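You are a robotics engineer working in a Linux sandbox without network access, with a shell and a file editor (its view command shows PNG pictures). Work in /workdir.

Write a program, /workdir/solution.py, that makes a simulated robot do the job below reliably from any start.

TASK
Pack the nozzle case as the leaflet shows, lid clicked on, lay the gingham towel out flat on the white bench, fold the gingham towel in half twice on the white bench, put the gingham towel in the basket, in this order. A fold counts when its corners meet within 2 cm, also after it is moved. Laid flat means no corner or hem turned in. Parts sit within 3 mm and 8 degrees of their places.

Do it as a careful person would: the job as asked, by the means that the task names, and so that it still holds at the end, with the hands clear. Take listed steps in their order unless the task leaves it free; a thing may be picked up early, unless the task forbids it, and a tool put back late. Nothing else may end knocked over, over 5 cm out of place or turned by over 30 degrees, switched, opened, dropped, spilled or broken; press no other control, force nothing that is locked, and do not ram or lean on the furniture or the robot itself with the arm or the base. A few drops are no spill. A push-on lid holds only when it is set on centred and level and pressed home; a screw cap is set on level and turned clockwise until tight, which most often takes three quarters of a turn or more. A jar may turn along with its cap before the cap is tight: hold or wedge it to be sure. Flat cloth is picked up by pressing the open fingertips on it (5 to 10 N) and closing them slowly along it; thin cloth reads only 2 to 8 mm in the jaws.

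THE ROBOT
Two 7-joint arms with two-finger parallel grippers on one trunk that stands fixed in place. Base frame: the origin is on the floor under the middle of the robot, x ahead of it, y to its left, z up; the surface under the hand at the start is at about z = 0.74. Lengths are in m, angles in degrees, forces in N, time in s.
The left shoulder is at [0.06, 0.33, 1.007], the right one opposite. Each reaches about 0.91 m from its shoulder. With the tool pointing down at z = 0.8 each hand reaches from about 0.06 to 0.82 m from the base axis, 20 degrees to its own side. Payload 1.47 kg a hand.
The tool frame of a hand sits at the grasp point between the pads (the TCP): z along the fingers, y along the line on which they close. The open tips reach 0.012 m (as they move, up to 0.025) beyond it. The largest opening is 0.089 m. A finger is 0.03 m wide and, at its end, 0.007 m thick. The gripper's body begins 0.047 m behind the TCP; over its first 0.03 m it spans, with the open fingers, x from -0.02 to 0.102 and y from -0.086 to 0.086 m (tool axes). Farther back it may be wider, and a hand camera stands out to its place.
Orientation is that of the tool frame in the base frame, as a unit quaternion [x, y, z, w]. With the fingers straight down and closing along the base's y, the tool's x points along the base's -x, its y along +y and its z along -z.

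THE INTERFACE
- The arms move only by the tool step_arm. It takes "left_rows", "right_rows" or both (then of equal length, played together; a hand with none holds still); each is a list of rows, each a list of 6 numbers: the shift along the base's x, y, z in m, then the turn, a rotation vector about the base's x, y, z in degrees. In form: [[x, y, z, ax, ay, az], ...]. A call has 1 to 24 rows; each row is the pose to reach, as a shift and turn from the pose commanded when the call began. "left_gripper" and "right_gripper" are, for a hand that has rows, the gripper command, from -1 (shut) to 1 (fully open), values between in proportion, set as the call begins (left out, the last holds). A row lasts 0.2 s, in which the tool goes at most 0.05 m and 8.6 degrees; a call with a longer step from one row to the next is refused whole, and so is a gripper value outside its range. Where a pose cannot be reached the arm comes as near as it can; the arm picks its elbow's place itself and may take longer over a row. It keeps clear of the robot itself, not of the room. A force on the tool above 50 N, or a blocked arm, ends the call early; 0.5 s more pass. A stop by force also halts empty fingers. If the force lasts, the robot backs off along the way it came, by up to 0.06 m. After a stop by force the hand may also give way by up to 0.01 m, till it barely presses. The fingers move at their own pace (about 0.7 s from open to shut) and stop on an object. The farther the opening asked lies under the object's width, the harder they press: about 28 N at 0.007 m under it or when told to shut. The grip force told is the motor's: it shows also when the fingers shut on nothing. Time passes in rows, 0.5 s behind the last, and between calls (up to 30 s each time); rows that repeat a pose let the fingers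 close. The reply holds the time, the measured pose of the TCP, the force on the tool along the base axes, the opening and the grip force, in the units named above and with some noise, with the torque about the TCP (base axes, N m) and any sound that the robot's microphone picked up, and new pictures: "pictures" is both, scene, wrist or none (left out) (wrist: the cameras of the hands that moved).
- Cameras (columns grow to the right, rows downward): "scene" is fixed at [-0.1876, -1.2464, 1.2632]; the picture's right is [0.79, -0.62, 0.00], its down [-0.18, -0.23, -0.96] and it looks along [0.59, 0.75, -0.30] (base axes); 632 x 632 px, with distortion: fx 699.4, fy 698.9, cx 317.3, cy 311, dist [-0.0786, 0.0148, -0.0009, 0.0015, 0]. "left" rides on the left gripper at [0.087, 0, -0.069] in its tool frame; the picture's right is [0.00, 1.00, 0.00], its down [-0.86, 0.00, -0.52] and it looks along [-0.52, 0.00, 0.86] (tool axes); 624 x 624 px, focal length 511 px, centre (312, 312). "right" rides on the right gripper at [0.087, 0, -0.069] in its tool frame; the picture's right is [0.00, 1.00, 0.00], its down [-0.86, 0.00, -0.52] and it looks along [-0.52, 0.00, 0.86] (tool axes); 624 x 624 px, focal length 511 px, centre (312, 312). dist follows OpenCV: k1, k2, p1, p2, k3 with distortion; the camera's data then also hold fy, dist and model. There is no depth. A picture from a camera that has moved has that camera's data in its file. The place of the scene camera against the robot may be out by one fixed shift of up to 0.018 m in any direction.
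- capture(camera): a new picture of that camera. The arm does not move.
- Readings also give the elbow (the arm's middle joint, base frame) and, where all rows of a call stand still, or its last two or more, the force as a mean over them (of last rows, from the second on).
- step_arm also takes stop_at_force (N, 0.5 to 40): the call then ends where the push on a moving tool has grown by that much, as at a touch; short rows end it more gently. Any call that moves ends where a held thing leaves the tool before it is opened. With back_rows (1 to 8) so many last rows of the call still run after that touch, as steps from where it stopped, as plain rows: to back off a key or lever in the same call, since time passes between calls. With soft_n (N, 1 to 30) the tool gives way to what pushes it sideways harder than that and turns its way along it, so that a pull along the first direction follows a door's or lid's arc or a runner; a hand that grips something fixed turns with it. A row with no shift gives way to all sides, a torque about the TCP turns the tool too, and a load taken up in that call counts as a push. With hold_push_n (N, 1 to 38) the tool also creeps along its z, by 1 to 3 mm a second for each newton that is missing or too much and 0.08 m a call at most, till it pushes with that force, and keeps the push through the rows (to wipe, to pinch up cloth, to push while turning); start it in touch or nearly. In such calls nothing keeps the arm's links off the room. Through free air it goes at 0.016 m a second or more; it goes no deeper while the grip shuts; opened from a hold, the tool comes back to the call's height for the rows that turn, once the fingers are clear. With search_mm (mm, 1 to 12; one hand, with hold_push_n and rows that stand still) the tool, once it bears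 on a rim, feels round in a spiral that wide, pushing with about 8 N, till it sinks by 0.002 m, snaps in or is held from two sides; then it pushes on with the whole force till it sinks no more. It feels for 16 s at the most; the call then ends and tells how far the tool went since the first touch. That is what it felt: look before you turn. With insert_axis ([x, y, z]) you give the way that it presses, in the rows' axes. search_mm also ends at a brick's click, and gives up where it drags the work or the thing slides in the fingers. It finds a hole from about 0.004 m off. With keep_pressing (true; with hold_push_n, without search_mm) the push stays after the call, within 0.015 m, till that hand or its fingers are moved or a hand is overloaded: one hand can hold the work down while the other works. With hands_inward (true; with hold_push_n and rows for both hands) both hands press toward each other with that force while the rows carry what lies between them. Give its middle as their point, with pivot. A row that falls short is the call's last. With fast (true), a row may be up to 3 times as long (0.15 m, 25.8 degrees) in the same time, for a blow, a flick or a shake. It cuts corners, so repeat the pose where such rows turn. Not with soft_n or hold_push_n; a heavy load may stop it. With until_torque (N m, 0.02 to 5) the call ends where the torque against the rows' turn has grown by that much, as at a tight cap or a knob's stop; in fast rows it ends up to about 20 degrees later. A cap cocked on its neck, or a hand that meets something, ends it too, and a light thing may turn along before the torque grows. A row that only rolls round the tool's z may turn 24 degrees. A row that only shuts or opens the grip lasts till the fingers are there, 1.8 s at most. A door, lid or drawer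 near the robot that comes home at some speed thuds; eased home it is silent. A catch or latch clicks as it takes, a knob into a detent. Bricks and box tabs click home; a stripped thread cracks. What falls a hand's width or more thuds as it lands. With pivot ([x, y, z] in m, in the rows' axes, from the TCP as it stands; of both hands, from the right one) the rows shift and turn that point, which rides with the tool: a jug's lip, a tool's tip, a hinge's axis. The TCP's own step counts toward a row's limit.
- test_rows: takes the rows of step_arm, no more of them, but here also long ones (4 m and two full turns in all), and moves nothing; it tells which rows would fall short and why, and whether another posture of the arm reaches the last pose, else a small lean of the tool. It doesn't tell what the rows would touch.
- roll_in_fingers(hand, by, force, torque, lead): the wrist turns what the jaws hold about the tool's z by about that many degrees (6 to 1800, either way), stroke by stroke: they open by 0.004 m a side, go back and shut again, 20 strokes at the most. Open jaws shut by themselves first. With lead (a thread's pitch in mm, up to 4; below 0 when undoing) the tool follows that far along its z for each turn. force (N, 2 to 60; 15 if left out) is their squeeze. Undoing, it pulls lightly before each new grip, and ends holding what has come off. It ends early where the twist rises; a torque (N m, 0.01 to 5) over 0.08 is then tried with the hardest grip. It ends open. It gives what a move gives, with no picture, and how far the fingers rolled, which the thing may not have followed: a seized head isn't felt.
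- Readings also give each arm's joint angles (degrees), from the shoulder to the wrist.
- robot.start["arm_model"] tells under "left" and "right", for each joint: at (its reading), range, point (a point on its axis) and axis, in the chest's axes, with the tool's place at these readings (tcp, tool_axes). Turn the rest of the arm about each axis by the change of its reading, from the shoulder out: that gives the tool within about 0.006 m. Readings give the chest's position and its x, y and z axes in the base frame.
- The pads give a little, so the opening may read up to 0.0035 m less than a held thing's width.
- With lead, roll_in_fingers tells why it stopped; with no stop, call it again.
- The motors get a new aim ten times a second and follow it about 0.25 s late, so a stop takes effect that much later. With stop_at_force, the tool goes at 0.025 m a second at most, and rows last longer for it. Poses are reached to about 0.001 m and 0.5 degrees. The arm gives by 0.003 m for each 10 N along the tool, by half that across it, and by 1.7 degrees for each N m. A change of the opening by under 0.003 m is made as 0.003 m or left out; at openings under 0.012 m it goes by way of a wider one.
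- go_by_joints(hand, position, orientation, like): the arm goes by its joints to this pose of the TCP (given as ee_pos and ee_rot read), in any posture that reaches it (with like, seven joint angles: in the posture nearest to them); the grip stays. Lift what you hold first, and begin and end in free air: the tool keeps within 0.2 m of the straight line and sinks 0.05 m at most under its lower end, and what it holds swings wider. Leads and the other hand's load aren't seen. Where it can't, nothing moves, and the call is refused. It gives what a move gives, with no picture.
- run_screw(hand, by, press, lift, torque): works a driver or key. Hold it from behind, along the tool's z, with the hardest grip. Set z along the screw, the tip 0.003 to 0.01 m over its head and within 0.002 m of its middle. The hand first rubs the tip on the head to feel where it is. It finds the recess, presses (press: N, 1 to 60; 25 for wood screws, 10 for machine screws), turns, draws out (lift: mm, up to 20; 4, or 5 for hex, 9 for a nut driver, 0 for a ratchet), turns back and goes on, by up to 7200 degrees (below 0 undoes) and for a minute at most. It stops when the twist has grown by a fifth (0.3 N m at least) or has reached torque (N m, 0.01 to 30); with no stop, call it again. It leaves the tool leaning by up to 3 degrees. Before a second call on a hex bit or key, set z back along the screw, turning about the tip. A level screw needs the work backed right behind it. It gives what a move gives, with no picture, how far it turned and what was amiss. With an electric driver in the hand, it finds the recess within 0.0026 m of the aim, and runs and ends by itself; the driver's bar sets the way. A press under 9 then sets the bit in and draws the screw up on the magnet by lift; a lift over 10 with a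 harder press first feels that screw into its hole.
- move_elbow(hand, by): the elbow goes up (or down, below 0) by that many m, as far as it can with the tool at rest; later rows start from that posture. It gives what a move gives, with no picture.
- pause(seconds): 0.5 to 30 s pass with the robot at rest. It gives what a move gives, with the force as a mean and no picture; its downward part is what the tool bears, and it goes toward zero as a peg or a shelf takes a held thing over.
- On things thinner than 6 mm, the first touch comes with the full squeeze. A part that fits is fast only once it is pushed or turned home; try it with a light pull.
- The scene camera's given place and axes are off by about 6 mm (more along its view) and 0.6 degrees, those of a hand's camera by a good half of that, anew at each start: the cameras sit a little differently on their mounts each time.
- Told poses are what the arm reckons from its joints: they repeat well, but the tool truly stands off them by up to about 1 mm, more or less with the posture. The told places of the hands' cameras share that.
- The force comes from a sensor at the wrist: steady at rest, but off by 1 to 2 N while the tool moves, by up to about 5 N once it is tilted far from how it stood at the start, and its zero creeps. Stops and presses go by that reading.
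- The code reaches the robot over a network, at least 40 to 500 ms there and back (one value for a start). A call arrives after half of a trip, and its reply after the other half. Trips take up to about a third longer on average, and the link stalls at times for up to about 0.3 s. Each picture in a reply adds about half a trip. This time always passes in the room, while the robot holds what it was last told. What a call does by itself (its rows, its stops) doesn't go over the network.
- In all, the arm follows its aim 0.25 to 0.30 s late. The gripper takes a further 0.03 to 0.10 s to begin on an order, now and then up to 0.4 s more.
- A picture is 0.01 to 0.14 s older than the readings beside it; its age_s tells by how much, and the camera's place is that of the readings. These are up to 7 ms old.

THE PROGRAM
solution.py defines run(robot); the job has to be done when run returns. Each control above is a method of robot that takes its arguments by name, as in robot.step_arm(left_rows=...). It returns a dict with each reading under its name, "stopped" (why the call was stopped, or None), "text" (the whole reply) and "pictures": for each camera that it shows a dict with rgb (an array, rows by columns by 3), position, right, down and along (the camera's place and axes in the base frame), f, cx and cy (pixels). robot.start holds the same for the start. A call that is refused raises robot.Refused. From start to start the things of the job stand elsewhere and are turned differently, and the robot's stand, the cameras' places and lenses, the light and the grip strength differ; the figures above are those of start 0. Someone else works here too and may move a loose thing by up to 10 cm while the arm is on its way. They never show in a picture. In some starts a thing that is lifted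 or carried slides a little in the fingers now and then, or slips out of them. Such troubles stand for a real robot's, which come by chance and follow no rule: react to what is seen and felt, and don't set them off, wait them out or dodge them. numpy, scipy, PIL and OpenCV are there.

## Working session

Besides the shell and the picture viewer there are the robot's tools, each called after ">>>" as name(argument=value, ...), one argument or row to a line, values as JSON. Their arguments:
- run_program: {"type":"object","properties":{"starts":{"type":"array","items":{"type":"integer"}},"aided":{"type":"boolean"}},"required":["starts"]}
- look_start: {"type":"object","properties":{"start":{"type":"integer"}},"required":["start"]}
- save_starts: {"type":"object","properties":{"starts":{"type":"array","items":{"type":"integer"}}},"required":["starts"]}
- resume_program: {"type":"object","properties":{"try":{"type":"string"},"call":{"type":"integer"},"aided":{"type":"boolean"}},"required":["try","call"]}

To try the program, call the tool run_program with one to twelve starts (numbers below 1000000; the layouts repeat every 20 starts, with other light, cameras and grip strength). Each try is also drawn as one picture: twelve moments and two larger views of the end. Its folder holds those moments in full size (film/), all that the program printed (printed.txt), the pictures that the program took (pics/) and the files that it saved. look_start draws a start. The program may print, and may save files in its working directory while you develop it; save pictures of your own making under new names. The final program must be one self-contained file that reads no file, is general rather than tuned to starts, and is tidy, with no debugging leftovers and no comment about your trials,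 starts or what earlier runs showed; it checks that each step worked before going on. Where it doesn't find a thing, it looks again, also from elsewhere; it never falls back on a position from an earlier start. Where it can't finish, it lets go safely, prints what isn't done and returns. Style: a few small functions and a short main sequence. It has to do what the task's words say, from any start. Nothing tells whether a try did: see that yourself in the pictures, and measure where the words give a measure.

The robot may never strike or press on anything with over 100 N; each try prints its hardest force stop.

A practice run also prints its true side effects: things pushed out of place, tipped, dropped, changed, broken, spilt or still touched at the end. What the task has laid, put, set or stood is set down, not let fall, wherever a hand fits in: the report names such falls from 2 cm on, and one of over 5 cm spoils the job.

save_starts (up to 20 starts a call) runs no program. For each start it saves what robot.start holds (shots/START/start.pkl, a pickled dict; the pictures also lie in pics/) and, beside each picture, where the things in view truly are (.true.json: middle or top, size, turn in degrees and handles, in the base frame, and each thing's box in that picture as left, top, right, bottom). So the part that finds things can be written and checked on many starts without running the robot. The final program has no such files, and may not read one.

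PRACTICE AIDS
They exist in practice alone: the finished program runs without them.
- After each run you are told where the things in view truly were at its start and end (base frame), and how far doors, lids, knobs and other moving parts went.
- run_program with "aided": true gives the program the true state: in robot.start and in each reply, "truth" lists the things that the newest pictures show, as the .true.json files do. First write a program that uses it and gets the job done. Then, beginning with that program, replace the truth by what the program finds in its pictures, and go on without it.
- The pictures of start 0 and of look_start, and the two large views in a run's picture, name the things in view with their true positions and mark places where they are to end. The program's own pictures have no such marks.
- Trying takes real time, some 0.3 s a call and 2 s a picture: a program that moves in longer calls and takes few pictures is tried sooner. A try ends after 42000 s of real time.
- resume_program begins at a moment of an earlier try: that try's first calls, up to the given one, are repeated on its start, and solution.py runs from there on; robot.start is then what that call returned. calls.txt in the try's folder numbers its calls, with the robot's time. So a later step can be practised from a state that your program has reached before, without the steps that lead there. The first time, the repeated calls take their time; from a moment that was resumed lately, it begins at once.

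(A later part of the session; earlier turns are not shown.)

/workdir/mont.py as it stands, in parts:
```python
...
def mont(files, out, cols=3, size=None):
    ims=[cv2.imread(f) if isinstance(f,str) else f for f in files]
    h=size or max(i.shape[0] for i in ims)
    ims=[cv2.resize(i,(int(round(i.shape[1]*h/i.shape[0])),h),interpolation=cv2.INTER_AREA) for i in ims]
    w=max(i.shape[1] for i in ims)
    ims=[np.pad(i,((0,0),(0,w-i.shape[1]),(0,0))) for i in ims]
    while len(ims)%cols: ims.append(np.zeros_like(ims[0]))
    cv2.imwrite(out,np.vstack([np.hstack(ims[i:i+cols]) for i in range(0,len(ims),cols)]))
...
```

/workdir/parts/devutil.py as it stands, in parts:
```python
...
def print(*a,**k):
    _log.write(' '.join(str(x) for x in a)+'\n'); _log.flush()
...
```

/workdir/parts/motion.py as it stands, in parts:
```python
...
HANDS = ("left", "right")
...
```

```bash
cd /workdir; cat parts/motion.py; cat parts/devutil.py; cat parts/exputil.py; cat parts/view.py; cat mont.py crop.py sumlog.py
```

```text
import numpy as np
import cv2
from scipy.spatial.transform import Rotation

BENCH = 0.74
MAX_OPEN = 0.089
HANDS = ("left", "right")
SHOULDER = {"left": np.array([0.06, 0.33, 1.007]), "right": np.array([0.06, -0.33, 1.007])}


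def unit(angle):
    return np.array([np.cos(np.radians(angle)), np.sin(np.radians(angle))])


def heading(v):
    return np.degrees(np.arctan2(v[1], v[0]))


def wrap(angle, period=360.0, about=0.0):
    return about + (angle - about + period / 2) % period - period / 2


def pose(xy, z, yaw=180.0, pitch=0.0, roll=0.0):
    """Tool pose; the camera faces towards yaw, and a pitch of -31 makes it look straight down."""
    return np.array([xy[0], xy[1], z, yaw, pitch, roll], float)


def rotation(p):
    return Rotation.from_euler("ZYX", [p[3], -p[4], p[5]], degrees=True) * Rotation.from_quat([0, 1, 0, 0])


def tip_reach(opening):
    """How far the fingertips stand beyond the TCP at this opening."""
    return np.sqrt(0.055 ** 2 - (opening / 2 - 0.009) ** 2) - 0.030


def leaned(hand, p):
    """The pose with the tool leaned outwards as far as the arm needs to reach it."""
    out = heading(p[:2] - SHOULDER[hand][:2])
    for lean in range(0, 50, 2):
        q = p + np.r_[0, 0, 0, 0, lean * unit(out - p[3])]
        along = rotation(q).apply([0, 0, 1])
        back = q[:3] - 0.247 * along - SHOULDER[hand]
        if np.hypot(back @ along, np.linalg.norm(np.cross(back, along)) - 0.076) < 0.63:
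            break
    return q


class Arms:
    """Absolute poses on top of the robot's relative rows."""

    def __init__(self, robot):
        self.robot, self.last = robot, robot.start
        self.aim = {}
        for hand in HANDS:
            wrist = self.last[hand + "_joint angles"][6]
            self.aim[hand] = pose((0, 0), 0, 180 - wrist if hand == "right" else 180 + wrist)
            self.aim[hand] = self.measured(hand)

    def measured(self, hand):
        turn = Rotation.from_quat(self.last[hand + "_ee_rot"]) * Rotation.from_quat([0, 1, 0, 0]).inv()
        yaw, pitch, roll = turn.as_euler("ZYX", degrees=True)
        return np.r_[self.last[hand + "_ee_pos"], wrap(yaw, about=self.aim[hand][3]), -pitch, roll]

    def opening(self, hand):
        return self.last[hand + "_opening"]

    def force(self, hand):
        return np.array(self.last[hand + "_contact_force"])

    def play(self, rows, width=None, **options):
        """Plays equally long lists of poses; returns why it stopped early, if it did."""
        for first in range(0, len(next(iter(rows.values()))), 24):
            call = dict(options)
            for hand, poses in rows.items():
                aim, part = self.aim[hand], poses[first:first + 24]
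                call[hand + "_rows"] = [
                    np.r_[p[:3] - aim[:3], (rotation(p) * rotation(aim).inv()).as_rotvec(degrees=True)].tolist()
                    for p in part]
                self.aim[hand] = part[-1].copy()
                if width is not None:
                    call[hand + "_gripper"] = float(np.clip(2 * width / MAX_OPEN - 1, -1, 1))
            self.last = self.robot.step_arm(**call)
            stop = self.last["stopped"]
            off = max(np.abs((self.measured(hand) - self.aim[hand]) / np.repeat([0.012, 5], 3)).max() for hand in rows)
            if stop or off > 1 or "hold_push_n" in options:
                self.aim.update({hand: self.measured(hand) for hand in rows})
            if stop or (off > 1 and "hold_push_n" not in options):
                return stop or "fell short"

    def move(self, paths, step=0.048, rest=0, **options):
        """Moves one or both hands in straight lines through a pose or a list of poses."""
        ways = {hand: [self.aim[hand]] + [leaned(hand, p) for p in np.atleast_2d(path)] for hand, path in paths.items()}
        rows = {hand: [] for hand in ways}
        for leg in range(1, len(next(iter(ways.values())))):
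            spans = [way[leg] - way[leg - 1] for way in ways.values()]
            count = max(max(np.linalg.norm(s[:3]) / step, np.linalg.norm(s[3:]) / 7.5) for s in spans)
            for hand, way in ways.items():
                rows[hand] += list(np.linspace(way[leg - 1], way[leg], max(int(np.ceil(count)), 1) + 1)[1:])
        return self.play({hand: r + r[-1:] * rest for hand, r in rows.items()}, **options)

    def shift(self, hands, by, **options):
        return self.move({hand: self.aim[hand] + np.r_[by, 0, 0, 0] for hand in hands}, **options)

    def hold(self, hands, rows=1, **options):
        return self.play({hand: [self.aim[hand]] * rows for hand in hands}, **options)
import pickle, os, time
np.set_printoptions(precision=4, suppress=True, linewidth=200)
START=int(os.getcwd().split('start')[-1].split('_')[0]) if 'start' in os.getcwd() else -1
T0=time.time()
_log=open('log.txt','a')
def print(*a,**k):
    _log.write(' '.join(str(x) for x in a)+'\n'); _log.flush()
_n=[0]
def snap(a,cam,tag=''):
    r=a.robot.capture(camera=cam); _n[0]+=1
    p=dict(r['pictures'][cam]); p['truth']=r.get('truth'); p['last']={k:v for k,v in a.last.items() if k not in('pictures','truth','text','arm_model')}
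    name=f'{_n[0]:03d}_{cam}_{tag}'
    cv2.imwrite(name+'.png',p['rgb'][...,::-1]); q=dict(p); q.pop('rgb'); pickle.dump(q,open(name+'.pkl','wb'))
    return p
def things(p,name): return [t for t in p['truth'] if t['name']==name]
def say(a,tag,hands=HANDS):
    l=a.last
    print(f"{tag} t={l['time_s']} real={time.time()-T0:.0f}", *[f"| {h[0]} {np.array(l[h+'_ee_pos'])} F{l[h+'_contact_force']} o={l[h+'_opening']}" for h in hands], '| STOP '+l['stopped'][:70] if l['stopped'] else '', *[x for x in l['text'].split('\n') if not x.startswith(('left','right','chest','time','stopped'))], flush=True)
def towel(p,tag=''):
    t=things(p,'gingham towel')
    if t: print('   towel',tag,t[0]['own_corners'],'top',t[0]['top_z'],'open',t[0]['lies_open'], {k:v for k,v in t[0].items() if k not in ('name','centre','corners','own_corners','top_z','lies_open')},flush=True); return np.array(t[0]['own_corners'])
exec(open('/workdir/parts/motion.py').read()); exec(open('/workdir/parts/devutil.py').read())
LAY=pickle.load(open('/workdir/layouts.pkl','rb'))[START%20]
RUN=int(os.getcwd().split('/')[-1].split('_')[0])
front=LAY['front']; yc=(LAY['tray']+LAY['basket'])/2
L=('left',)
class Abort(Exception): pass
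def mv(a,paths,**k):
    r=a.move(paths,**k)
    if r and 'changed by' not in r: say(a,'ABORT '+r[:160]); raise Abort()
def pinch(a,spots,width,push=6,need=0.0008,inward=None):
    H=tuple(spots)
    mv(a,{h:[p+[0,0,0.06,0,0,0]] for h,p in spots.items()},width=width)
    for k in range(3):
        mv(a,{h:spots[h]+np.r_[k*0.006*inward[h] if inward else [0,0],0,0,0,0] for h in H})
        a.hold(H,rows=3,hold_push_n=push)
        for w in np.arange(width-0.012,0.0115,-0.012): a.hold(H,rows=1,hold_push_n=push,width=w)
        a.hold(H,rows=2,hold_push_n=push,width=0); say(a,'shut')
        H=tuple(h for h in H if a.opening(h)<need)
        if not H or k==2: return not H
        a.hold(H,width=width); width+=0.01; a.shift(H,(0,0,0.025)); a.hold(H,width=width)
def top(a,tag):
    mv(a,{'left':pose((front+0.06,yc),1.196,180,-31),'right':pose((front+0.12,yc-0.33),0.92,180)},rest=1,width=0.089); say(a,'top'); p=snap(a,'left',tag); return towel(p,tag)
def carry(a,p,y,e):
    pinch(a,{'left':pose(p,0.772,y)},0.048,need=0.003,inward={'left':-e})
    mv(a,{'left':[pose(p,0.79,y),pose(p-e*0.09,0.92,y),pose(p-e*0.1,1.06,y)]},step=0.035); say(a,'lifted'); towel(snap(a,'scene','lifted'))
    B=LAY['B']; b=np.array(B.get('top',B.get('centre'))[:2]); u=unit(B['yaw']+90); y=wrap(B['yaw']+180,180,y)
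    mv(a,{'left':[pose(b+u*0.12,1.06,y),pose(b+u*0.135,1.005,y)]},step=0.03,rest=2)
    mv(a,{'left':[pose(b+u*0.09,0.965,y),pose(b-u*0.08,0.81,y),pose(b-u*0.105,0.78,y)]},step=0.04); say(a,'inbasket'); towel(snap(a,'scene','in'))
    a.hold(L,width=0.03); a.shift(L,(0,0,0.08))
    mv(a,{'left':pose(b-[0.1,0],1.05,180,-31)},width=0.089,rest=1); towel(snap(a,'left','end'),'end')
def run(robot):
    a=Arms(robot)
    try: body(a)
    except Abort: pass
    say(a,'end')


class View:
    """One picture of a hand camera; offset corrects the camera's place on its mount."""

    def __init__(self, picture, offset=(0, 0, 0)):
        self.rgb = picture["rgb"].astype(np.float32)
        self.axes = np.array([picture["right"], picture["down"], picture["along"]])
        self.position = np.array(picture["position"]) + np.asarray(offset) @ self.axes
        self.f, self.centre = picture["f"], np.array([picture["cx"], picture["cy"]]) - 0.5

    def project(self, points):
        local = (np.asarray(points) - self.position) @ self.axes.T
        return self.f * local[..., :2] / np.maximum(local[..., 2:], 1e-3) + self.centre

    def on_plane(self, pixels, z):
        pixels = np.asarray(pixels, float)
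        rays = np.concatenate([(pixels - self.centre) / self.f, np.ones(pixels.shape[:-1] + (1,))], -1) @ self.axes
        return self.position[:2] + rays[..., :2] * (z - self.position[2]) / np.minimum(rays[..., 2:], -1e-3)
import sys, cv2, numpy as np
def mont(files, out, cols=3, size=None):
    ims=[cv2.imread(f) if isinstance(f,str) else f for f in files]
    h=size or max(i.shape[0] for i in ims)
    ims=[cv2.resize(i,(int(round(i.shape[1]*h/i.shape[0])),h),interpolation=cv2.INTER_AREA) for i in ims]
    w=max(i.shape[1] for i in ims)
    ims=[np.pad(i,((0,0),(0,w-i.shape[1]),(0,0))) for i in ims]
    while len(ims)%cols: ims.append(np.zeros_like(ims[0]))
    cv2.imwrite(out,np.vstack([np.hstack(ims[i:i+cols]) for i in range(0,len(ims),cols)]))
if __name__=='__main__':
    mont(sys.argv[4:],sys.argv[1],int(sys.argv[2]),int(sys.argv[3]) or None)
import cv2,pickle,numpy as np,glob
def crop(f,m=25,size=380):
    p=pickle.load(open(f[:-4]+'.pkl','rb')); im=cv2.imread(f)
    b=im.astype(float); r=(b[...,2]-b[...,1])/(b.sum(2)+30)
    k=cv2.morphologyEx(((r>0.09)&(b[...,0]>b[...,1]*0.95)).astype(np.uint8),cv2.MORPH_CLOSE,np.ones((9,9)))
    n,l,st,_=cv2.connectedComponentsWithStats(k)
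    if n<2: return np.zeros((size,size,3),np.uint8)
    x,y,w,h,_=st[1+np.argmax(st[1:,4])]; s=max(w,h)+2*m
    out=cv2.getRectSubPix(im,(int(s),int(s)),(x+w/2,y+h/2))
    out=np.clip(out*(200/np.percentile(out,97)),0,255).astype(np.uint8)
    return cv2.resize(out,(size,size),interpolation=cv2.INTER_CUBIC)
import sys,re,ast,numpy as np
for d in sys.argv[1:]:
    out=[]
    for l in open(d+'/log.txt'):
        m=re.match(r'\s+towel (\S*) (\[\[.*\]\]) top (\S+) open (\S+)',l)
        if m and m[1] and m[1]!='start':
            C=np.array(ast.literal_eval(m[2]))*1000; e=[np.linalg.norm(C[i]-C[(i+1)%4]) for i in range(4)]
            if m[1].startswith('flat'): out.append(f"{m[1]}[{' '.join('%.0f'%x for x in e)}]o{m[4]}z{(float(m[3])-.74)*1000:.0f}")
            elif m[1].startswith('fold1'): out.append(f"{m[1]}{(C[0]-C[3])[:2].round().astype(int).tolist()}{(C[1]-C[2])[:2].round().astype(int).tolist()}")
            else: out.append(f"{m[1]}:max{max(np.linalg.norm(p-q) for p in C for q in C):.0f}")
        elif l.startswith('shut'): out.append('s'+'/'.join('%.1f'%(float(x)*1000) for x in re.findall(r'o=(\S+)',l) if float(x)<0.085))
        elif 'STOP' in l and 'changed by' not in l: out.append(l.split()[0]+':'+l.split('STOP stopped in')[-1][:48].strip())
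        elif l.startswith('taut'):
            y=re.findall(r'[lr] \[\s*\S+\s+(\S+)',l); out.append('taut%.0f'%((float(y[0])-float(y[1]))*1000))
    print(d[-8:],' '.join(out))
```

```bash
cd /workdir; cat exp2.py; echo ------; cat exp6.py; echo ------; cat exp9.py
```

```text
exec(open('/workdir/parts/motion.py').read()); exec(open('/workdir/parts/devutil.py').read())
R=('right',)
def nozzles(a,T):
    case=[t for t in T if t['name']=='nozzle case'][0]; c=np.array(case['centre'][:2])
    a.move({'right':pose(c+[-0.08,0],1.0,180,-31)},rest=1); say(a,'survey',R); p=snap(a,'right','survey')
    for yaw in (90,270):
        a.move({'right':pose(c+0.03*unit(yaw),0.90,yaw,-15)},rest=1); p=snap(a,'right','cal')
    a.move({'right':pose(c+[-0.06,0],0.90,180,-25)},rest=1); p=snap(a,'right','cal')
    known={}
    def upd(p):
        for n in ('nozzle case','nozzle case lid'):
            if things(p,n): known[n]=things(p,n)[0]
    upd({'truth':T})
    for kind,off,zg,w in (('large',0.013,0.778,0.034),('small',-0.014,0.776,0.028)):
        for k in range(4):
            p=snap(a,'scene','s') if False else p
            upd(p)
            N=[np.array(t['centre']) for t in things(p,kind+' piping nozzle') if t['foot_top_z'][0]<0.75]
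            if not N:
                a.move({'right':pose(c+[-0.08,0],1.0,180,-31)},rest=1); p=snap(a,'right','survey')
                N=[np.array(t['centre']) for t in things(p,kind+' piping nozzle') if t['foot_top_z'][0]<0.75]
            n=max(N,key=lambda q:q[0]); yaw=known['nozzle case']['yaw']+270
            a.move({'right':pose(n,0.835,yaw)},width=w); p=snap(a,'right','hover')
            N=[np.array(t['centre']) for t in things(p,kind+' piping nozzle') if t['foot_top_z'][0]<0.75]
            m=min(N,key=lambda q:np.linalg.norm(q-n))
            if np.linalg.norm(m-n)>0.002: print('nozzle moved',n,m); a.move({'right':pose(m,0.835,yaw)}); n=m
            a.move({'right':pose(n,zg,yaw)}); a.hold(R,width=0); say(a,'grip',R)
            def peg():
                cs=known['nozzle case']; u=unit(cs['yaw']+90); return np.array(cs['centre'][:2])+off*u+(0.057-0.038*k)*unit(cs['yaw']+180)
            g=peg(); zc=zg+0.06
            a.move({'right':[pose(n,zc,yaw),pose(g,zc,yaw)]}); say(a,'carry',R); p=snap(a,'right','carry'); upd(p)
            print('   held',[ (np.round(np.array(t['centre'])-a.last['right_ee_pos'],4),t['tilt']) for t in things(p,kind+' piping nozzle') if t['centre'][2]>0.79 or t['tilt']>2])
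            if np.linalg.norm(peg()-g)>0.002: print('case moved'); g=peg(); yaw=known['nozzle case']['yaw']+270; a.move({'right':pose(g,zc,yaw)})
            a.move({'right':pose(g,zg+0.036,yaw)})
            a.move({'right':pose(g,zg+0.008,yaw)},step=0.005,stop_at_force=3); say(a,'seat',R)
            a.hold(R,width=a.opening('right')+0.007)
            a.move({'right':pose(g,0.85,yaw)}); p=snap(a,'right','after')
            print('   seated',[ (np.round(np.array(t['centre'])-[*g,0],4),t['tilt']) for t in things(p,kind+' piping nozzle') if np.linalg.norm(t['centre'][:2]-g)<0.015])
    a.move({'right':pose(c+[-0.02,0],0.93,180,-31)},rest=1,width=0.089); p=snap(a,'right','packed'); upd(p)
    lid=known['nozzle case lid']; l=np.array(lid['centre'][:2]); yaw=lid['yaw']+180
    a.move({'right':pose(l,0.87,yaw)},rest=1); p=snap(a,'right','lidhover'); upd(p)
    lid=known['nozzle case lid']; l=np.array(lid['centre'][:2]); yaw=lid['yaw']+180
    a.move({'right':[pose(l,0.83,yaw),pose(l,0.79,yaw)]},width=0.075); a.hold(R,width=0); say(a,'lidgrip',R); snap(a,'right','lidgrip')
    cs=known['nozzle case']; c=np.array(cs['centre'][:2]); y2=cs['yaw']+180
    a.move({'right':[pose(l,0.855,yaw),pose(c,0.855,y2)]},rest=1); say(a,'lidcarry',R); p=snap(a,'right','lidcarry'); upd(p); print(known)
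    cs=known['nozzle case']; c=np.array(cs['centre'][:2])+{0:[0,0],1:[0.0015,0],2:[0,0.002],3:[0,0],4:[-0.001,-0.001],5:[0,0]}[START%20%6]; y2=cs['yaw']+180
    a.move({'right':pose(c,0.812,y2)},step=0.02,rest=1); say(a,'lidnear',R); snap(a,'right','lidnear')
    a.move({'right':pose(c,0.785,y2)},step=0.003,stop_at_force=4); say(a,'lidtouch',R); p=snap(a,'right','lidtouch'); print(things(p,'nozzle case lid'),things(p,'nozzle case'))
    for f in (10,20,30,38):
        a.hold(R,rows=6,hold_push_n=f); say(a,f'push{f}',R)
        if 'click' in a.last['text']: break
    p=snap(a,'right','lidpush'); print(things(p,'nozzle case lid'),things(p,'nozzle case'))
    a.hold(R,width=0.08); a.move({'right':pose(c,0.88,y2)}); p=snap(a,'right','lidafter'); print(things(p,'nozzle case lid'),things(p,'nozzle case'))
    a.move({'right':pose(c+[-0.03,0],0.85,180,0)}); p=snap(a,'right','lidside')
def pinch(a,hands,push=6):
    a.hold(hands,rows=4,hold_push_n=push); say(a,'push')
    a.hold(hands,rows=4,hold_push_n=push,width=0); say(a,'shut')
def cloth(a,T,v):
    tw=[t for t in T if t['name']=='gingham towel'][0]; C=np.array(tw['own_corners']); m=np.array(tw['centre'][:2])
    bench=[t for t in T if t['name']=='white bench'][0]['top']; front=bench[0]-0.34; yc=bench[1]-0.02
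    def top(tag):
        a.move({'left':pose((front+0.17,yc+0.03),1.16,180,-31),'right':pose((front+0.15,yc-0.33),1.0,180)},rest=1,width=0.089); say(a,'top'); p=snap(a,'left',tag); return towel(p,tag)
    C=top('start')
    YL,YR=[(270,90),(180,180),(225,135)][v%3]
    pl=C[3,:2]+[0.004,-0.004]; pr=C[2,:2]+[0.008,0.008]
    a.move({'left':pose(pl,0.84,YL),'right':pose(pr,0.84,YR)},width=0.04)
    a.move({'left':pose(pl,0.769,YL),'right':pose(pr,0.769,YR)})
    pinch(a,HANDS)
    x=front+0.2
    def both(x,z,w,yl=None): return {'left':pose((x,yc+w/2),z,YL),'right':pose((x,yc-w/2),z,YR)}
    a.move({'left':[pose(pl,0.85,YL),both(x,1.12,0.32)['left']],'right':[pose(pr,0.85,YR),both(x,1.12,0.32)['right']]},rest=2); say(a,'up'); towel(snap(a,'scene','up'))
    a.move(both(x,1.12,0.46),step=0.01,stop_at_force=3); say(a,'taut'); towel(snap(a,'scene','taut')); snap(a,'right','taut')
    w=a.aim['left'][1]-a.aim['right'][1]-0.008
    xs=front+0.35
    path=[both(xs,1.12,w),both(xs,1.05,w),both(xs-0.12,0.93,w),both(front+0.07,0.80,w),both(front+0.03,0.772,w)]
    a.move({h:[q[h] for q in path] for h in HANDS},step=0.03); say(a,'laid'); towel(snap(a,'scene','laid'))
    a.hold(HANDS,width=0.035); a.shift(HANDS,(0,0,0.08))
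    top('flat')
def run(robot):
    a=Arms(robot); T=robot.start['truth']; print(a.aim)
    if START<100: nozzles(a,T)
    else: cloth(a,T,START%100)
    say(a,'end')
------
exec(open('/workdir/parts/motion.py').read()); exec(open('/workdir/parts/devutil.py').read())
LAY=pickle.load(open('/workdir/layouts.pkl','rb'))[START%20]
L=('left',)
class Abort(Exception): pass
def mv(a,paths,**k):
    r=a.move(paths,**k)
    if r and 'changed by' not in r: say(a,'ABORT '+r[:60]); raise Abort()
def pinch(a,spots,width,push=6,need=0.0008,slow=False,inward=None):
    H=tuple(spots)
    mv(a,{h:[pose(p,0.83,y)] for h,(p,y) in spots.items()},width=width)
    for k in range(3):
        mv(a,{h:pose(spots[h][0]+(k*0.006*inward[h] if inward else 0),0.769,spots[h][1]) for h in H})
        a.hold(H,rows=3,hold_push_n=push)
        if slow:
            for w in np.arange(width-0.012,0.012,-0.012): a.hold(H,rows=1,hold_push_n=push,width=w)
        a.hold(H,rows=4,hold_push_n=push,width=0); say(a,'shut')
        H=tuple(h for h in H if a.opening(h)<need)
        if not H or k==2: return not H
        a.hold(H,width=width); width+=0.01; a.shift(H,(0,0,0.025)); a.hold(H,width=width)
def rel(a,C,hands=HANDS):
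    if C is None: return
    for h in hands:
        d=C-np.array(a.last[h+'_ee_pos']); i=np.argmin(np.linalg.norm(d,axis=1)); print('      ',h,'nearest corner',i,d[i])
def body(a):
    v=START%100; front=LAY['front']; yc=(LAY['tray']+LAY['basket'])/2
    def top(tag):
        mv(a,{'left':pose((front+0.06,yc),1.196,180,-31),'right':pose((front+0.12,yc-0.33),0.92,180)},rest=1,width=0.089); say(a,'top'); p=snap(a,'left',tag); return towel(p,tag)
    def spread(inset,press):
        Y={h:wrap(a.aim[h][3],about=180) for h in HANDS}
        def both(x,z,w): return {'left':pose((x,yc+w/2),z,Y['left']),'right':pose((x,yc-w/2),z,Y['right'])}
        x=front+0.30; w=np.linalg.norm(a.aim['left'][:2]-a.aim['right'][:2])
        mv(a,{h:[a.aim[h]+[0,0,0.05,0,0,0],both(x,1.10,w-0.02)[h]] for h in HANDS}); say(a,'up')
        mv(a,both(x,1.10,0.47),step=0.01,stop_at_force=1.5); say(a,'taut'); rel(a,towel(snap(a,'scene','taut')))
        w=a.aim['left'][1]-a.aim['right'][1]-0.006
        xs=front+0.40
        mv(a,both(xs,1.085,w),step=0.025,rest=2)
        path=[both(xs-0.08,1.03,w),both(front+0.075+inset,0.80,w),both(front+0.03+inset,0.772,w)]
        mv(a,{h:[q[h] for q in path] for h in HANDS},step=0.045); say(a,'laid')
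        if press:
            mv(a,both(front+0.03+inset,0.767,w)); a.hold(HANDS,rows=2,hold_push_n=3); a.hold(HANDS,rows=3,hold_push_n=3,width=0.035); say(a,'opened')
            if press==2:
                a.move({h:a.aim[h]+[0,0.015*s,0,0,0,0] for h,s in (('left',1),('right',-1))},step=0.005,hold_push_n=3); say(a,'smoothed')
        else: a.hold(HANDS,width=0.035)
        a.shift(HANDS,(0,0,0.06))
    C=top('start')
    pinch(a,{'left':(C[3,:2]+[0.004,-0.004],180),'right':(C[2,:2]+[0.008,0.008],180)},0.04)
    spread(0.02,v%3)
    C=top('flat1')
    along,across,width,yl=[(0.012,0.012,0.04,180),(0.012,0.012,0.04,90),(0.014,0.014,0.05,135),(0.018,0.010,0.05,180)][v%4]
    def spots(cl,cr,yl):
        e=(cl-cr)/np.linalg.norm(cl-cr); n=np.array([e[1],-e[0]]); t=heading(e)-90
        return {'left':(cl-e*along+n*across,yl+t),'right':(cr+e*along+n*across,360-yl+t)},{'left':n-e,'right':n+e}
    S,I=spots(C[3,:2],C[2,:2],yl)
    if not pinch(a,S,width,inward=I): raise Abort()
    spread(across,v%3)
    C=top('flat2')
    # fold 1 by the crease
    ml=(C[0,:2]+C[3,:2])/2; mr=(C[1,:2]+C[2,:2])/2; e=(ml-mr)/np.linalg.norm(ml-mr); t=heading(e)-90
    ins=[0.02,0.035][v%2]
    if not pinch(a,{'left':(ml-e*ins,90+t),'right':(mr+e*ins,270+t)},0.045,inward={'left':-e,'right':e}): raise Abort()
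    w=np.linalg.norm(ml-mr)-2*ins+0.005
    def both(x,z): return {'left':pose((x,yc+w/2),z,90),'right':pose((x,yc-w/2),z,270)}
    x=(ml[0]+mr[0])/2
    mv(a,{h:[a.aim[h]+[0,0,0.02,0,0,0],both(x,0.90)[h],both(front+0.29,0.94)[h]] for h in HANDS},step=0.035,rest=2); say(a,'hang1'); towel(snap(a,'scene','hang1'))
    path=[both(front+0.22,0.89),both(front+0.11,0.79),both(front+0.07,0.771)]
    mv(a,{h:[q[h] for q in path] for h in HANDS},step=0.04); say(a,'laid1'); towel(snap(a,'scene','laid1'))
    a.hold(HANDS,width=0.025); a.shift(HANDS,(0,0,0.06))
    C=top('fold1')
    Lc=(C[0,:2]+C[3,:2])/2; Rc=(C[1,:2]+C[2,:2])/2; e=(Lc-Rc)/np.linalg.norm(Lc-Rc); n=np.array([e[1],-e[0]]); y=heading(e)+90
    back,w2,push,slow=[(0.075,0.06,8,False),(0.06,0.06,6,True),(0.045,0.05,10,False)][v//4%3]
    p=(Lc+Rc)/2-n*back
    pinch(a,{'left':(p,y)},w2,push=push,slow=slow,need=0.0036)
    mv(a,{'left':[a.aim['left']+[0,0,0.02,0,0,0],pose(p,0.97,y),pose(p-e*0.11,1.02,y)]},step=0.035,rest=2); say(a,'hang2'); towel(snap(a,'scene','hang2'))
    mv(a,{'left':[pose(p-e*0.04,0.97,y),pose(p+e*0.14,0.795,y),pose(p+e*0.18,0.774,y)]},step=0.04); say(a,'laid2'); towel(snap(a,'scene','laid2'))
    a.hold(L,width=0.03); a.shift(L,(0,0,0.06))
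    C=top('fold2')
    p=p+e*0.17
    pinch(a,{'left':(p,y)},0.05,need=0.0036,inward={'left':-e})
    mv(a,{'left':[pose(p,0.79,y),pose(p-e*0.09,0.92,y),pose(p-e*0.1,1.06,y)]},step=0.035); say(a,'lifted'); towel(snap(a,'scene','lifted'))
    B=LAY['B']; b=np.array(B.get('top',B.get('centre'))[:2]); u=unit(B['yaw']+90); y=B['yaw']+180
    mv(a,{'left':[pose(b+u*0.13,1.06,y),pose(b+u*0.135,1.005,y)]},step=0.03,rest=2)
    mv(a,{'left':[pose(b+u*0.09,0.965,y),pose(b-u*0.08,0.81,y),pose(b-u*0.105,0.785,y)]},step=0.04); say(a,'inbasket'); towel(snap(a,'scene','in'))
    a.hold(L,width=0.03); a.shift(L,(0,0,0.08))
    mv(a,{'left':pose(b-[0.1,0],1.05,180,-31)},width=0.089,rest=1); towel(snap(a,'left','end'),'end')
def run(robot):
    a=Arms(robot)
    try: body(a)
    except Abort: pass
    say(a,'end')
------
exec(open('/workdir/parts/exputil.py').read())
def fold2(a,two):
    C=towel(snap(a,'left','fold1'),'fold1')
    Lc=(C[0,:2]+C[3,:2])/2; Rc=(C[1,:2]+C[2,:2])/2; e=(Lc-Rc)/np.linalg.norm(Lc-Rc); n=np.array([e[1],-e[0]]); y=heading(e)+90
    p=(Lc+Rc)/2-n*0.075
    if not two:
        pinch(a,{'left':pose(p,0.769,y)},0.048,need=0.003)
        mv(a,{'left':[a.aim['left']+[0,0,0.02,0,0,0],pose(p,0.97,y),pose(p-e*0.11,1.02,y)]},step=0.035,rest=2); say(a,'hang2'); towel(snap(a,'scene','hang2'))
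        mv(a,{'left':[pose(p-e*0.04,0.97,y),pose(p+e*0.14,0.795,y),pose(p+e*0.18,0.774,y)]},step=0.04); say(a,'laid2'); towel(snap(a,'scene','laid2'))
        a.hold(L,width=0.03); a.shift(L,(0,0,0.06))
    else:
        def both(c,z,d=0.056): return {'left':pose(c+n*d,z,y,15),'right':pose(c-n*d,z,y+180,15)}
        mv(a,{'left':pose(p+n*0.1+e*0.1,0.95,y,15),'right':pose(p-n*0.06-e*0.2,0.9,y+180,15)})
        pinch(a,both(p,0.772),0.048,need=0.003)
        path=[both(p,0.79),both(p,0.97),both(p-e*0.11,1.025)]
        mv(a,{h:[q[h] for q in path] for h in HANDS},step=0.035,rest=2); say(a,'hang2'); towel(snap(a,'scene','hang2'))
        path=[both(p-e*0.04,0.97),both(p+e*0.14,0.795),both(p+e*0.18,0.777)]
        mv(a,{h:[q[h] for q in path] for h in HANDS},step=0.04); say(a,'laid2'); towel(snap(a,'scene','laid2'))
        a.hold(HANDS,width=0.03); a.shift(HANDS,(0,0,0.06)); a.shift(('right',),(0,-0.2,0.04))
    top(a,'fold2')
    carry(a,p+e*0.17,y,e)
def fling(a):
    Y={h:a.aim[h][3] for h in HANDS}; w=a.aim['left'][1]-a.aim['right'][1]-0.006
    def both(x,z): return {'left':pose((front+x,yc+w/2),z,Y['left']),'right':pose((front+x,yc-w/2),z,Y['right'])}
    mv(a,both(0.22,1.11),rest=2)
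    path=[both(0.36,1.11),both(0.38,1.09),both(0.27,1.0),both(0.18,0.89),both(0.10,0.81),both(0.06,0.785)]
    a.aim={h:a.aim[h] for h in HANDS}
    print(a.play({h:[leaned(h,q[h]) for q in path] for h in HANDS},fast=True)); say(a,'flung'); towel(snap(a,'scene','flung'))
    mv(a,both(0.042,0.772)); a.hold(HANDS,width=0.035); a.shift(HANDS,(0,0,0.06))
    C=top(a,'flat2')
    e=C[3,:2]-C[2,:2]; e/=np.linalg.norm(e); n=np.array([e[1],-e[0]]); y=heading(e)+90
    s={'left':C[3,:2]-e*0.08+n*0.014,'right':C[2,:2]+e*0.08+n*0.014}
    mv(a,{h:[pose(s[h],0.83,y),pose(s[h],0.769,y)] for h in HANDS},width=0); a.hold(HANDS,rows=4,hold_push_n=3)
    a.move({h:a.aim[h]+np.r_[e*0.10*k,0,0,0,0] for h,k in(('left',1),('right',-1))},step=0.012,hold_push_n=3); say(a,'wiped'); a.shift(HANDS,(0,0,0.06))
    C=top(a,'flat3')
def body(a):
    if START==209: fold2(a,RUN%2)
    else: fling(a)
```

View /workdir/start0/pics/000_scene.png

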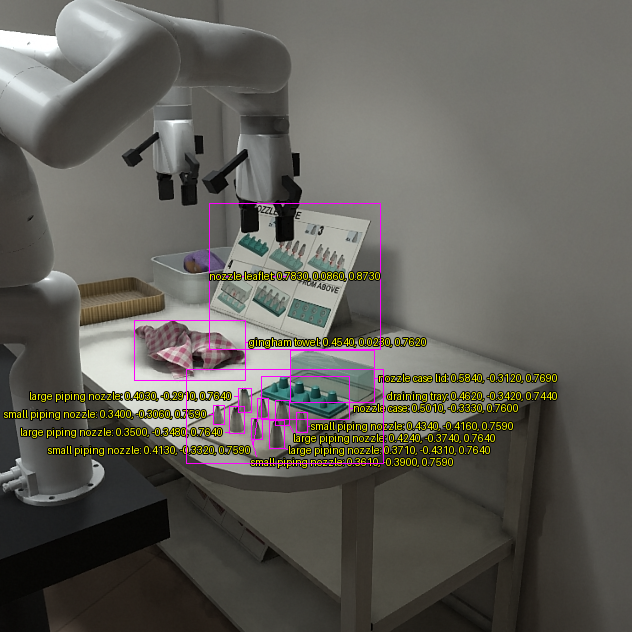

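```bash
cd /workdir; ls runs/004_start0 | grep png | tr '\n' ' '; python3 mont.py v/a.png 3 520 runs/004_start0/001_right_survey.png runs/004_start1/001_right_survey.png runs/004_start2/001_right_survey.png runs/004_start3/001_right_survey.png runs/004_start14/001_right_survey.png runs/004_start17/001_right_survey.png
```

```text
001_right_survey.png 002_right_cal.png 003_right_cal.png 004_right_cal.png 005_right_hover.png 006_right_carry.png 007_right_after.png 008_right_hover.png 009_right_carry.png 010_right_after.png 011_right_hover.png 012_right_carry.png 013_right_after.png 014_right_hover.png 015_right_carry.png 016_right_after.png 017_right_hover.png 018_right_carry.png 019_right_after.png 020_right_hover.png 021_right_carry.png 022_right_after.png 023_right_hover.png 024_right_carry.png 025_right_after.png 026_right_hover.png 027_right_carry.png 028_right_after.png 029_right_packed.png 030_right_lidhover.png 031_right_lidgrip.png 032_right_lidcarry.png 033_right_lidnear.png 034_right_lidtouch.png 035_right_lidpush.png 036_right_lidafter.png 037_right_lidside.png film.png 
```

View /workdir/v/a.png

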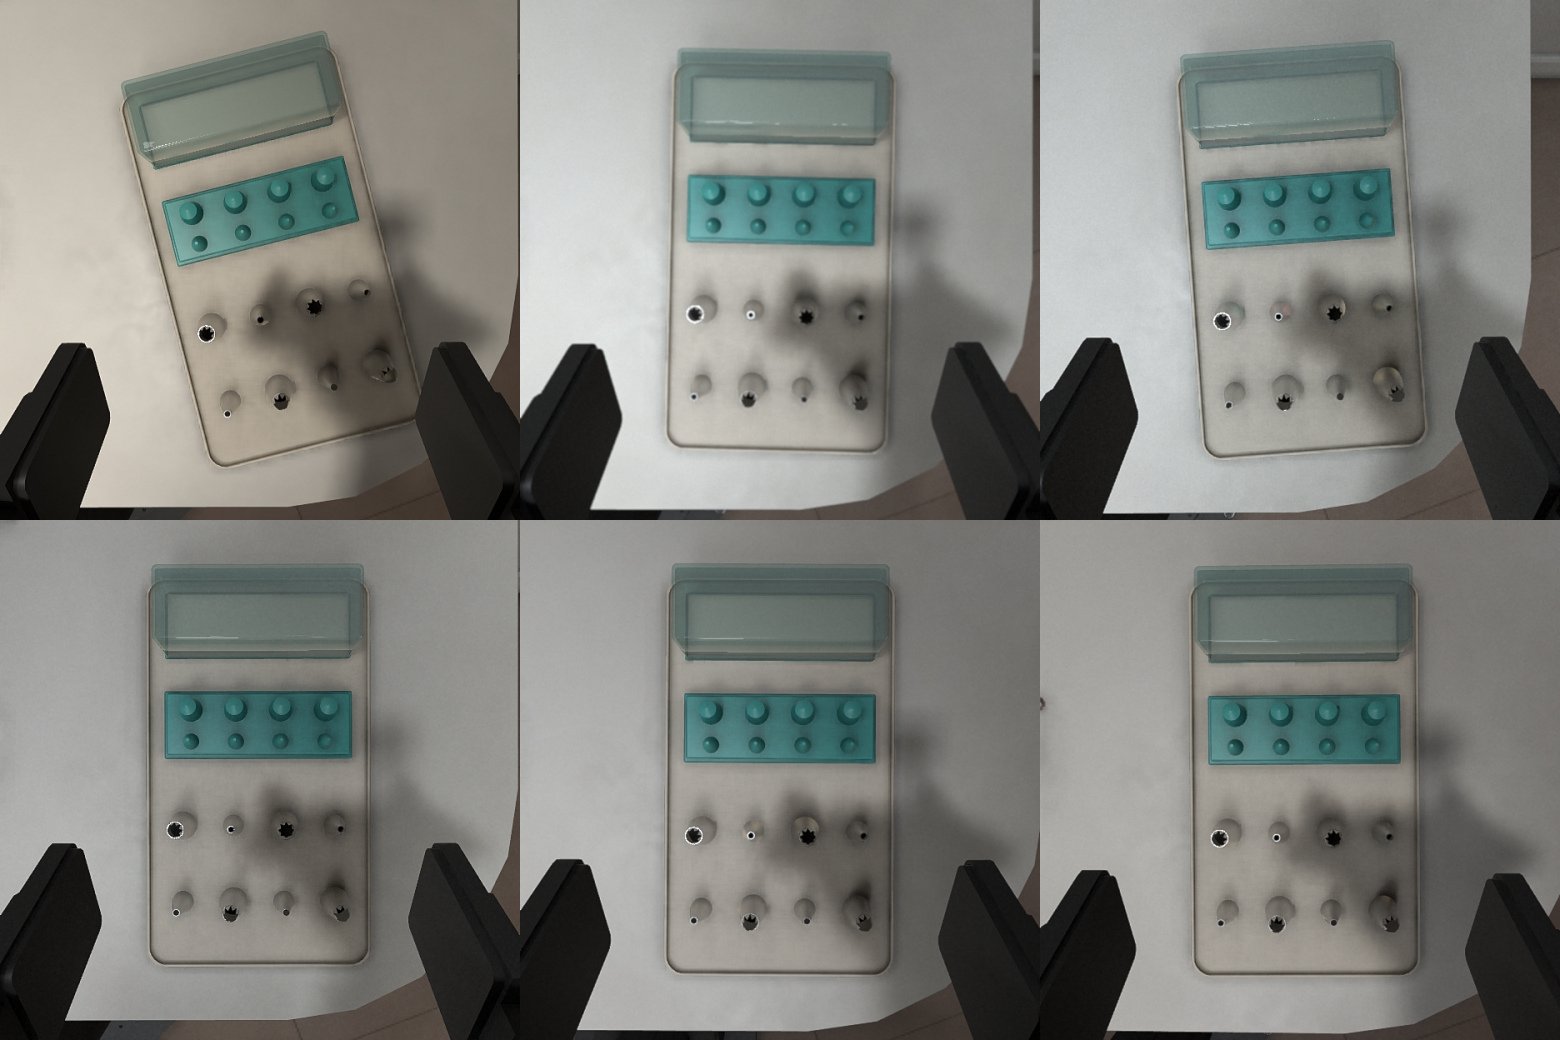

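```bash
cd /workdir; cat > parts/view.py <<'EOF'


def search(score, guess, span, steps=7, rounds=5):
    """Coarse-to-fine grid search for the parameters that score best."""
    grid = np.array(list(product(np.linspace(-1, 1, steps), repeat=len(guess))))
    for level in range(rounds):
        tries = guess + grid * span * (2.5 / steps) ** level
        scores = score(tries)
        guess = tries[np.argmax(scores)]
    return guess, scores.max()


def sample(image, pixels):
    shape = pixels.shape[:-1] + image.shape[2:]
    flat = pixels.reshape(-1, pixels.shape[-2], 2).astype(np.float32)
    return cv2.remap(image, flat, None, cv2.INTER_LINEAR, borderMode=cv2.BORDER_REPLICATE).reshape(shape)


class View:
    """One picture of a hand camera; offset corrects the camera's place on its mount."""

    def __init__(self, picture, offset=(0, 0, 0)):
        self.rgb = picture["rgb"].astype(np.float32)
        self.grey = self.rgb.mean(2)
        self.axes = np.array([picture["right"], picture["down"], picture["along"]])
        self.position = np.array(picture["position"]) + np.asarray(offset) @ self.axes
        self.f, self.centre = picture["f"], np.array([picture["cx"], picture["cy"]]) - 0.5

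    def project(self, points):
        local = (np.asarray(points) - self.position) @ self.axes.T
        return self.f * local[..., :2] / np.maximum(local[..., 2:], 1e-3) + self.centre

    def on_plane(self, pixels, z):
        pixels = np.asarray(pixels, float)
        rays = np.concatenate([(pixels - self.centre) / self.f, np.ones(pixels.shape[:-1] + (1,))], -1) @ self.axes
        return self.position[:2] + rays[..., :2] * (z - self.position[2]) / np.minimum(rays[..., 2:], -1e-3)
EOF
cat > t_cal.py <<'EOF'
from itertools import product
exec(open('parts/motion.py').read()); exec(open('parts/view.py').read())
import pickle,sys
from mont import mont
np.set_printoptions(precision=2,suppress=True,linewidth=200)
def calibrate(picture,tcp,quat,X=0.015,Y=0.0444,Z=0.012):
    view=View(picture); tool=Rotation.from_quat(quat)
    t=np.linspace(0.15,0.9,12)[:,None]
    tip=np.array([-X,Y,Z])+t*[2*X,0,0]; back=np.array([-X,Y,Z])+t*[0,0,-0.012]
    edge=np.vstack([tip,back]); edge=np.vstack([edge,edge*[1,-1,1]])
    out=np.tile(np.repeat([[0,0,1.],[-1,0,0]],12,0),(2,1))
    pts=np.array([tcp+tool.apply(edge+out*d) for d in (0.0004,0.0012,0.004,-0.0004,-0.0012,-0.004)])
    light=np.clip(view.grey/np.percentile(view.grey,70),0.3,0.55).astype(np.float32)
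    def score(offs):
        v=sample(light,view.project(pts-(offs@view.axes)[:,None,None]))
        return (v[:,:3]-v[:,3:]).mean((1,2))*4
    off,s=search(score,np.zeros(3),0.009,steps=9,rounds=5)
    return off,s,view.project(tcp+tool.apply(edge)-off@view.axes)
if __name__=='__main__':
    O=[];ims=[]
    for s in range(40):
        st=pickle.load(open(f'shots/{s}/start.pkl','rb'))
        for h in HANDS:
            off,sc,px=calibrate(st['pictures'][h],np.array(st[h+'_ee_pos']),st[h+'_ee_rot']); O.append(np.r_[off*1000,sc])
            if s<6:
                im=st['pictures'][h]['rgb'][...,::-1].copy(); im=np.clip(im*1.6,0,255).astype(np.uint8)
                for p in px: cv2.circle(im,tuple(np.round(p).astype(int).tolist()),1,(0,0,255),-1)
                ims.append(im[330:])
    O=np.array(O); print(O.mean(0),O.std(0),O.min(0),O.max(0)); print(np.sort(O[:,3])[:10]); print(np.sort(np.linalg.norm(O[:,:3]-O[:,:3].mean(0),axis=1)))
    mont(ims,'v/a.png',3,240)
EOF
time python3 t_cal.py
```

```text
[0.34 0.09 1.6  0.88] [2.12 2.19 4.32 0.1 ] [-5.77 -3.95 -8.33  0.55] [ 5.86  5.67 10.06  0.99]
[0.55 0.55 0.6  0.6  0.68 0.73 0.73 0.74 0.74 0.78]
[ 1.72  1.86  2.35  2.36  2.39  2.46  2.58  2.83  2.88  2.91  2.93  3.1   3.24  3.31  3.32  3.32  3.35  3.38  3.46  3.58  3.61  3.72  3.75  3.78  3.79  3.8   3.81  3.88  3.92  3.96  3.96  4.02  4.03
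  4.06  4.07  4.1   4.11  4.15  4.16  4.18  4.26  4.33  4.35  4.46  4.53  4.57  4.61  4.74  4.74  4.98  5.12  5.3   5.35  5.38  5.4   5.42  5.48  5.57  5.59  5.95  5.97  6.04  6.04  6.13  6.13  6.15
  6.36  6.38  6.61  6.73  6.97  8.03  8.04  8.16  9.17  9.58  9.71 10.15 10.87 10.94]
real	0m5.473s
user	0m4.417s
sys	0m1.189s
```

View /workdir/v/a.png

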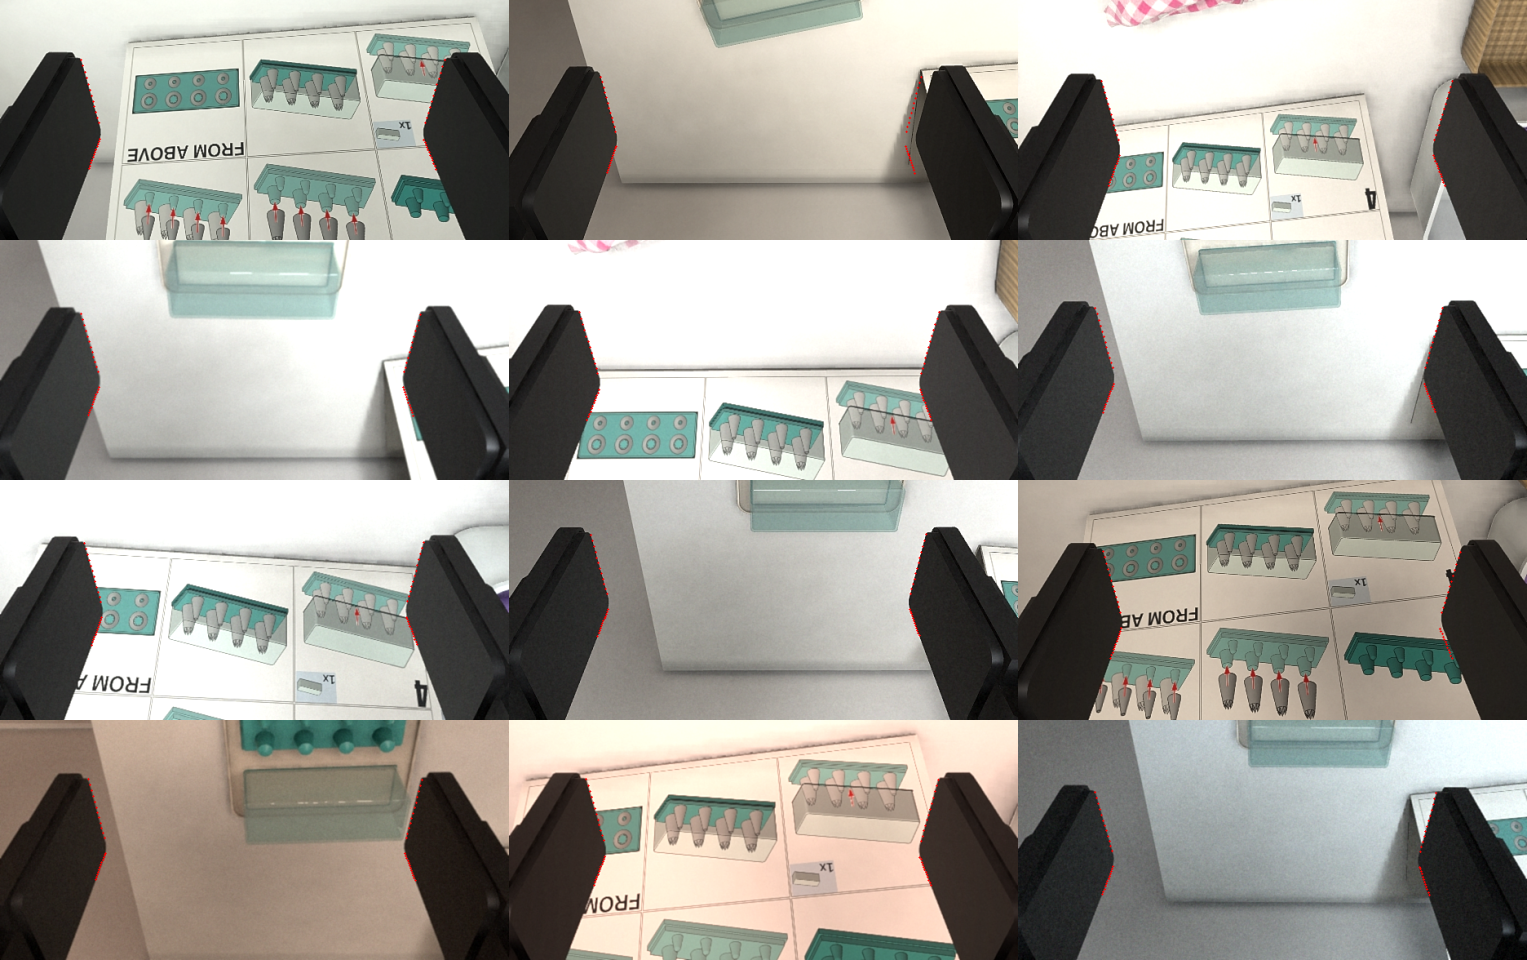

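```bash
cd /workdir; d=runs/004_start1; python3 mont.py v/a.png 3 560 $d/002_right_cal.png $d/004_right_cal.png $d/005_right_hover.png $d/006_right_carry.png $d/019_right_after.png $d/021_right_carry.png $d/029_right_packed.png $d/032_right_lidcarry.png $d/036_right_lidafter.png; python3 - <<'EOF'
import pickle
p=pickle.load(open('/workdir/runs/004_start1/001_right_survey.pkl','rb'))
for t in p['truth']: 
    if 'small' not in t['name']: print(t)
p=pickle.load(open('/workdir/runs/004_start1/029_right_packed.pkl','rb'))
for t in p['truth']: print(t['name'],t.get('centre'),t.get('yaw'),t.get('foot_top_z'))
EOF
```

```text
{'name': 'nozzle case', 'centre': [0.554, -0.339, 0.76], 'size': [0.158, 0.057, 0.033], 'yaw': -91.0, 'tilt': 0, 'foot_top_z': [0.744, 0.777]}
{'name': 'large piping nozzle', 'centre': [0.471, -0.272, 0.764], 'size': [0.025, 0.025, 0.04], 'yaw': -91.0, 'tilt': 0, 'foot_top_z': [0.744, 0.784]}
{'name': 'large piping nozzle', 'centre': [0.405, -0.314, 0.764], 'size': [0.025, 0.025, 0.04], 'yaw': -91.0, 'tilt': 0, 'foot_top_z': [0.744, 0.784]}
{'name': 'large piping nozzle', 'centre': [0.469, -0.358, 0.764], 'size': [0.025, 0.025, 0.04], 'yaw': -91.0, 'tilt': 0, 'foot_top_z': [0.744, 0.784]}
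{'name': 'large piping nozzle', 'centre': [0.402, -0.4, 0.764], 'size': [0.025, 0.025, 0.04], 'yaw': -91.0, 'tilt': 0, 'foot_top_z': [0.744, 0.784]}
{'name': 'nozzle case lid', 'centre': [0.639, -0.341, 0.769], 'size': [0.157, 0.056, 0.051], 'yaw': -91.0, 'tilt': 0, 'foot_top_z': [0.744, 0.795]}
{'name': 'gingham towel', 'centre': [0.504, 0.023, 0.762], 'corners': [[0.584, -0.091, 0.749], [0.505, 0.199, 0.76], [0.467, 0.193, 0.761], [0.424, -0.082, 0.741]], 'top_z': 0.811, 'own_corners': [[0.491, 0.047, 0.741], [0.573, -0.1, 0.745], [0.424, -0.082, 0.741], [0.467, 0.193, 0.761]], 'lies_open': 0.21}
{'name': 'white bench', 'top': [0.646, 0.045, 0.74], 'size': [1.18, 0.68], 'yaw': -90.0}
{'name': 'basket', 'top': [0.504, 0.457, 0.745], 'size': [0.225, 0.3], 'yaw': -90.0}
{'name': 'draining tray', 'centre': [0.514, -0.338, 0.744], 'size': [0.19, 0.33, 0.008], 'yaw': -91.0, 'tilt': 0, 'foot_top_z': [0.74, 0.748]}
nozzle case [0.562, -0.332, 0.76] -93.0 [0.744, 0.777]
large piping nozzle [0.577, -0.277, 0.776] -93.0 [0.756, 0.796]
large piping nozzle [0.573, -0.351, 0.776] -91.0 [0.756, 0.796]
large piping nozzle [0.575, -0.314, 0.776] -92.0 [0.756, 0.796]
large piping nozzle [0.571, -0.389, 0.776] -93.0 [0.756, 0.796]
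small piping nozzle [0.413, -0.263, 0.759] -92.0 [0.744, 0.775]
small piping nozzle [0.551, -0.276, 0.771] -93.0 [0.756, 0.787]
small piping nozzle [0.409, -0.349, 0.759] -92.0 [0.744, 0.775]
small piping nozzle [0.475, -0.305, 0.75] -48.0 [0.735, 0.764]
nozzle case lid [0.645, -0.339, 0.769] -93.0 [0.744, 0.795]
gingham towel [0.504, 0.023, 0.762] None None
white bench None -90.0 None
basket None -90.0 None
draining tray [0.52, -0.332, 0.744] -93.0 [0.74, 0.748]
```

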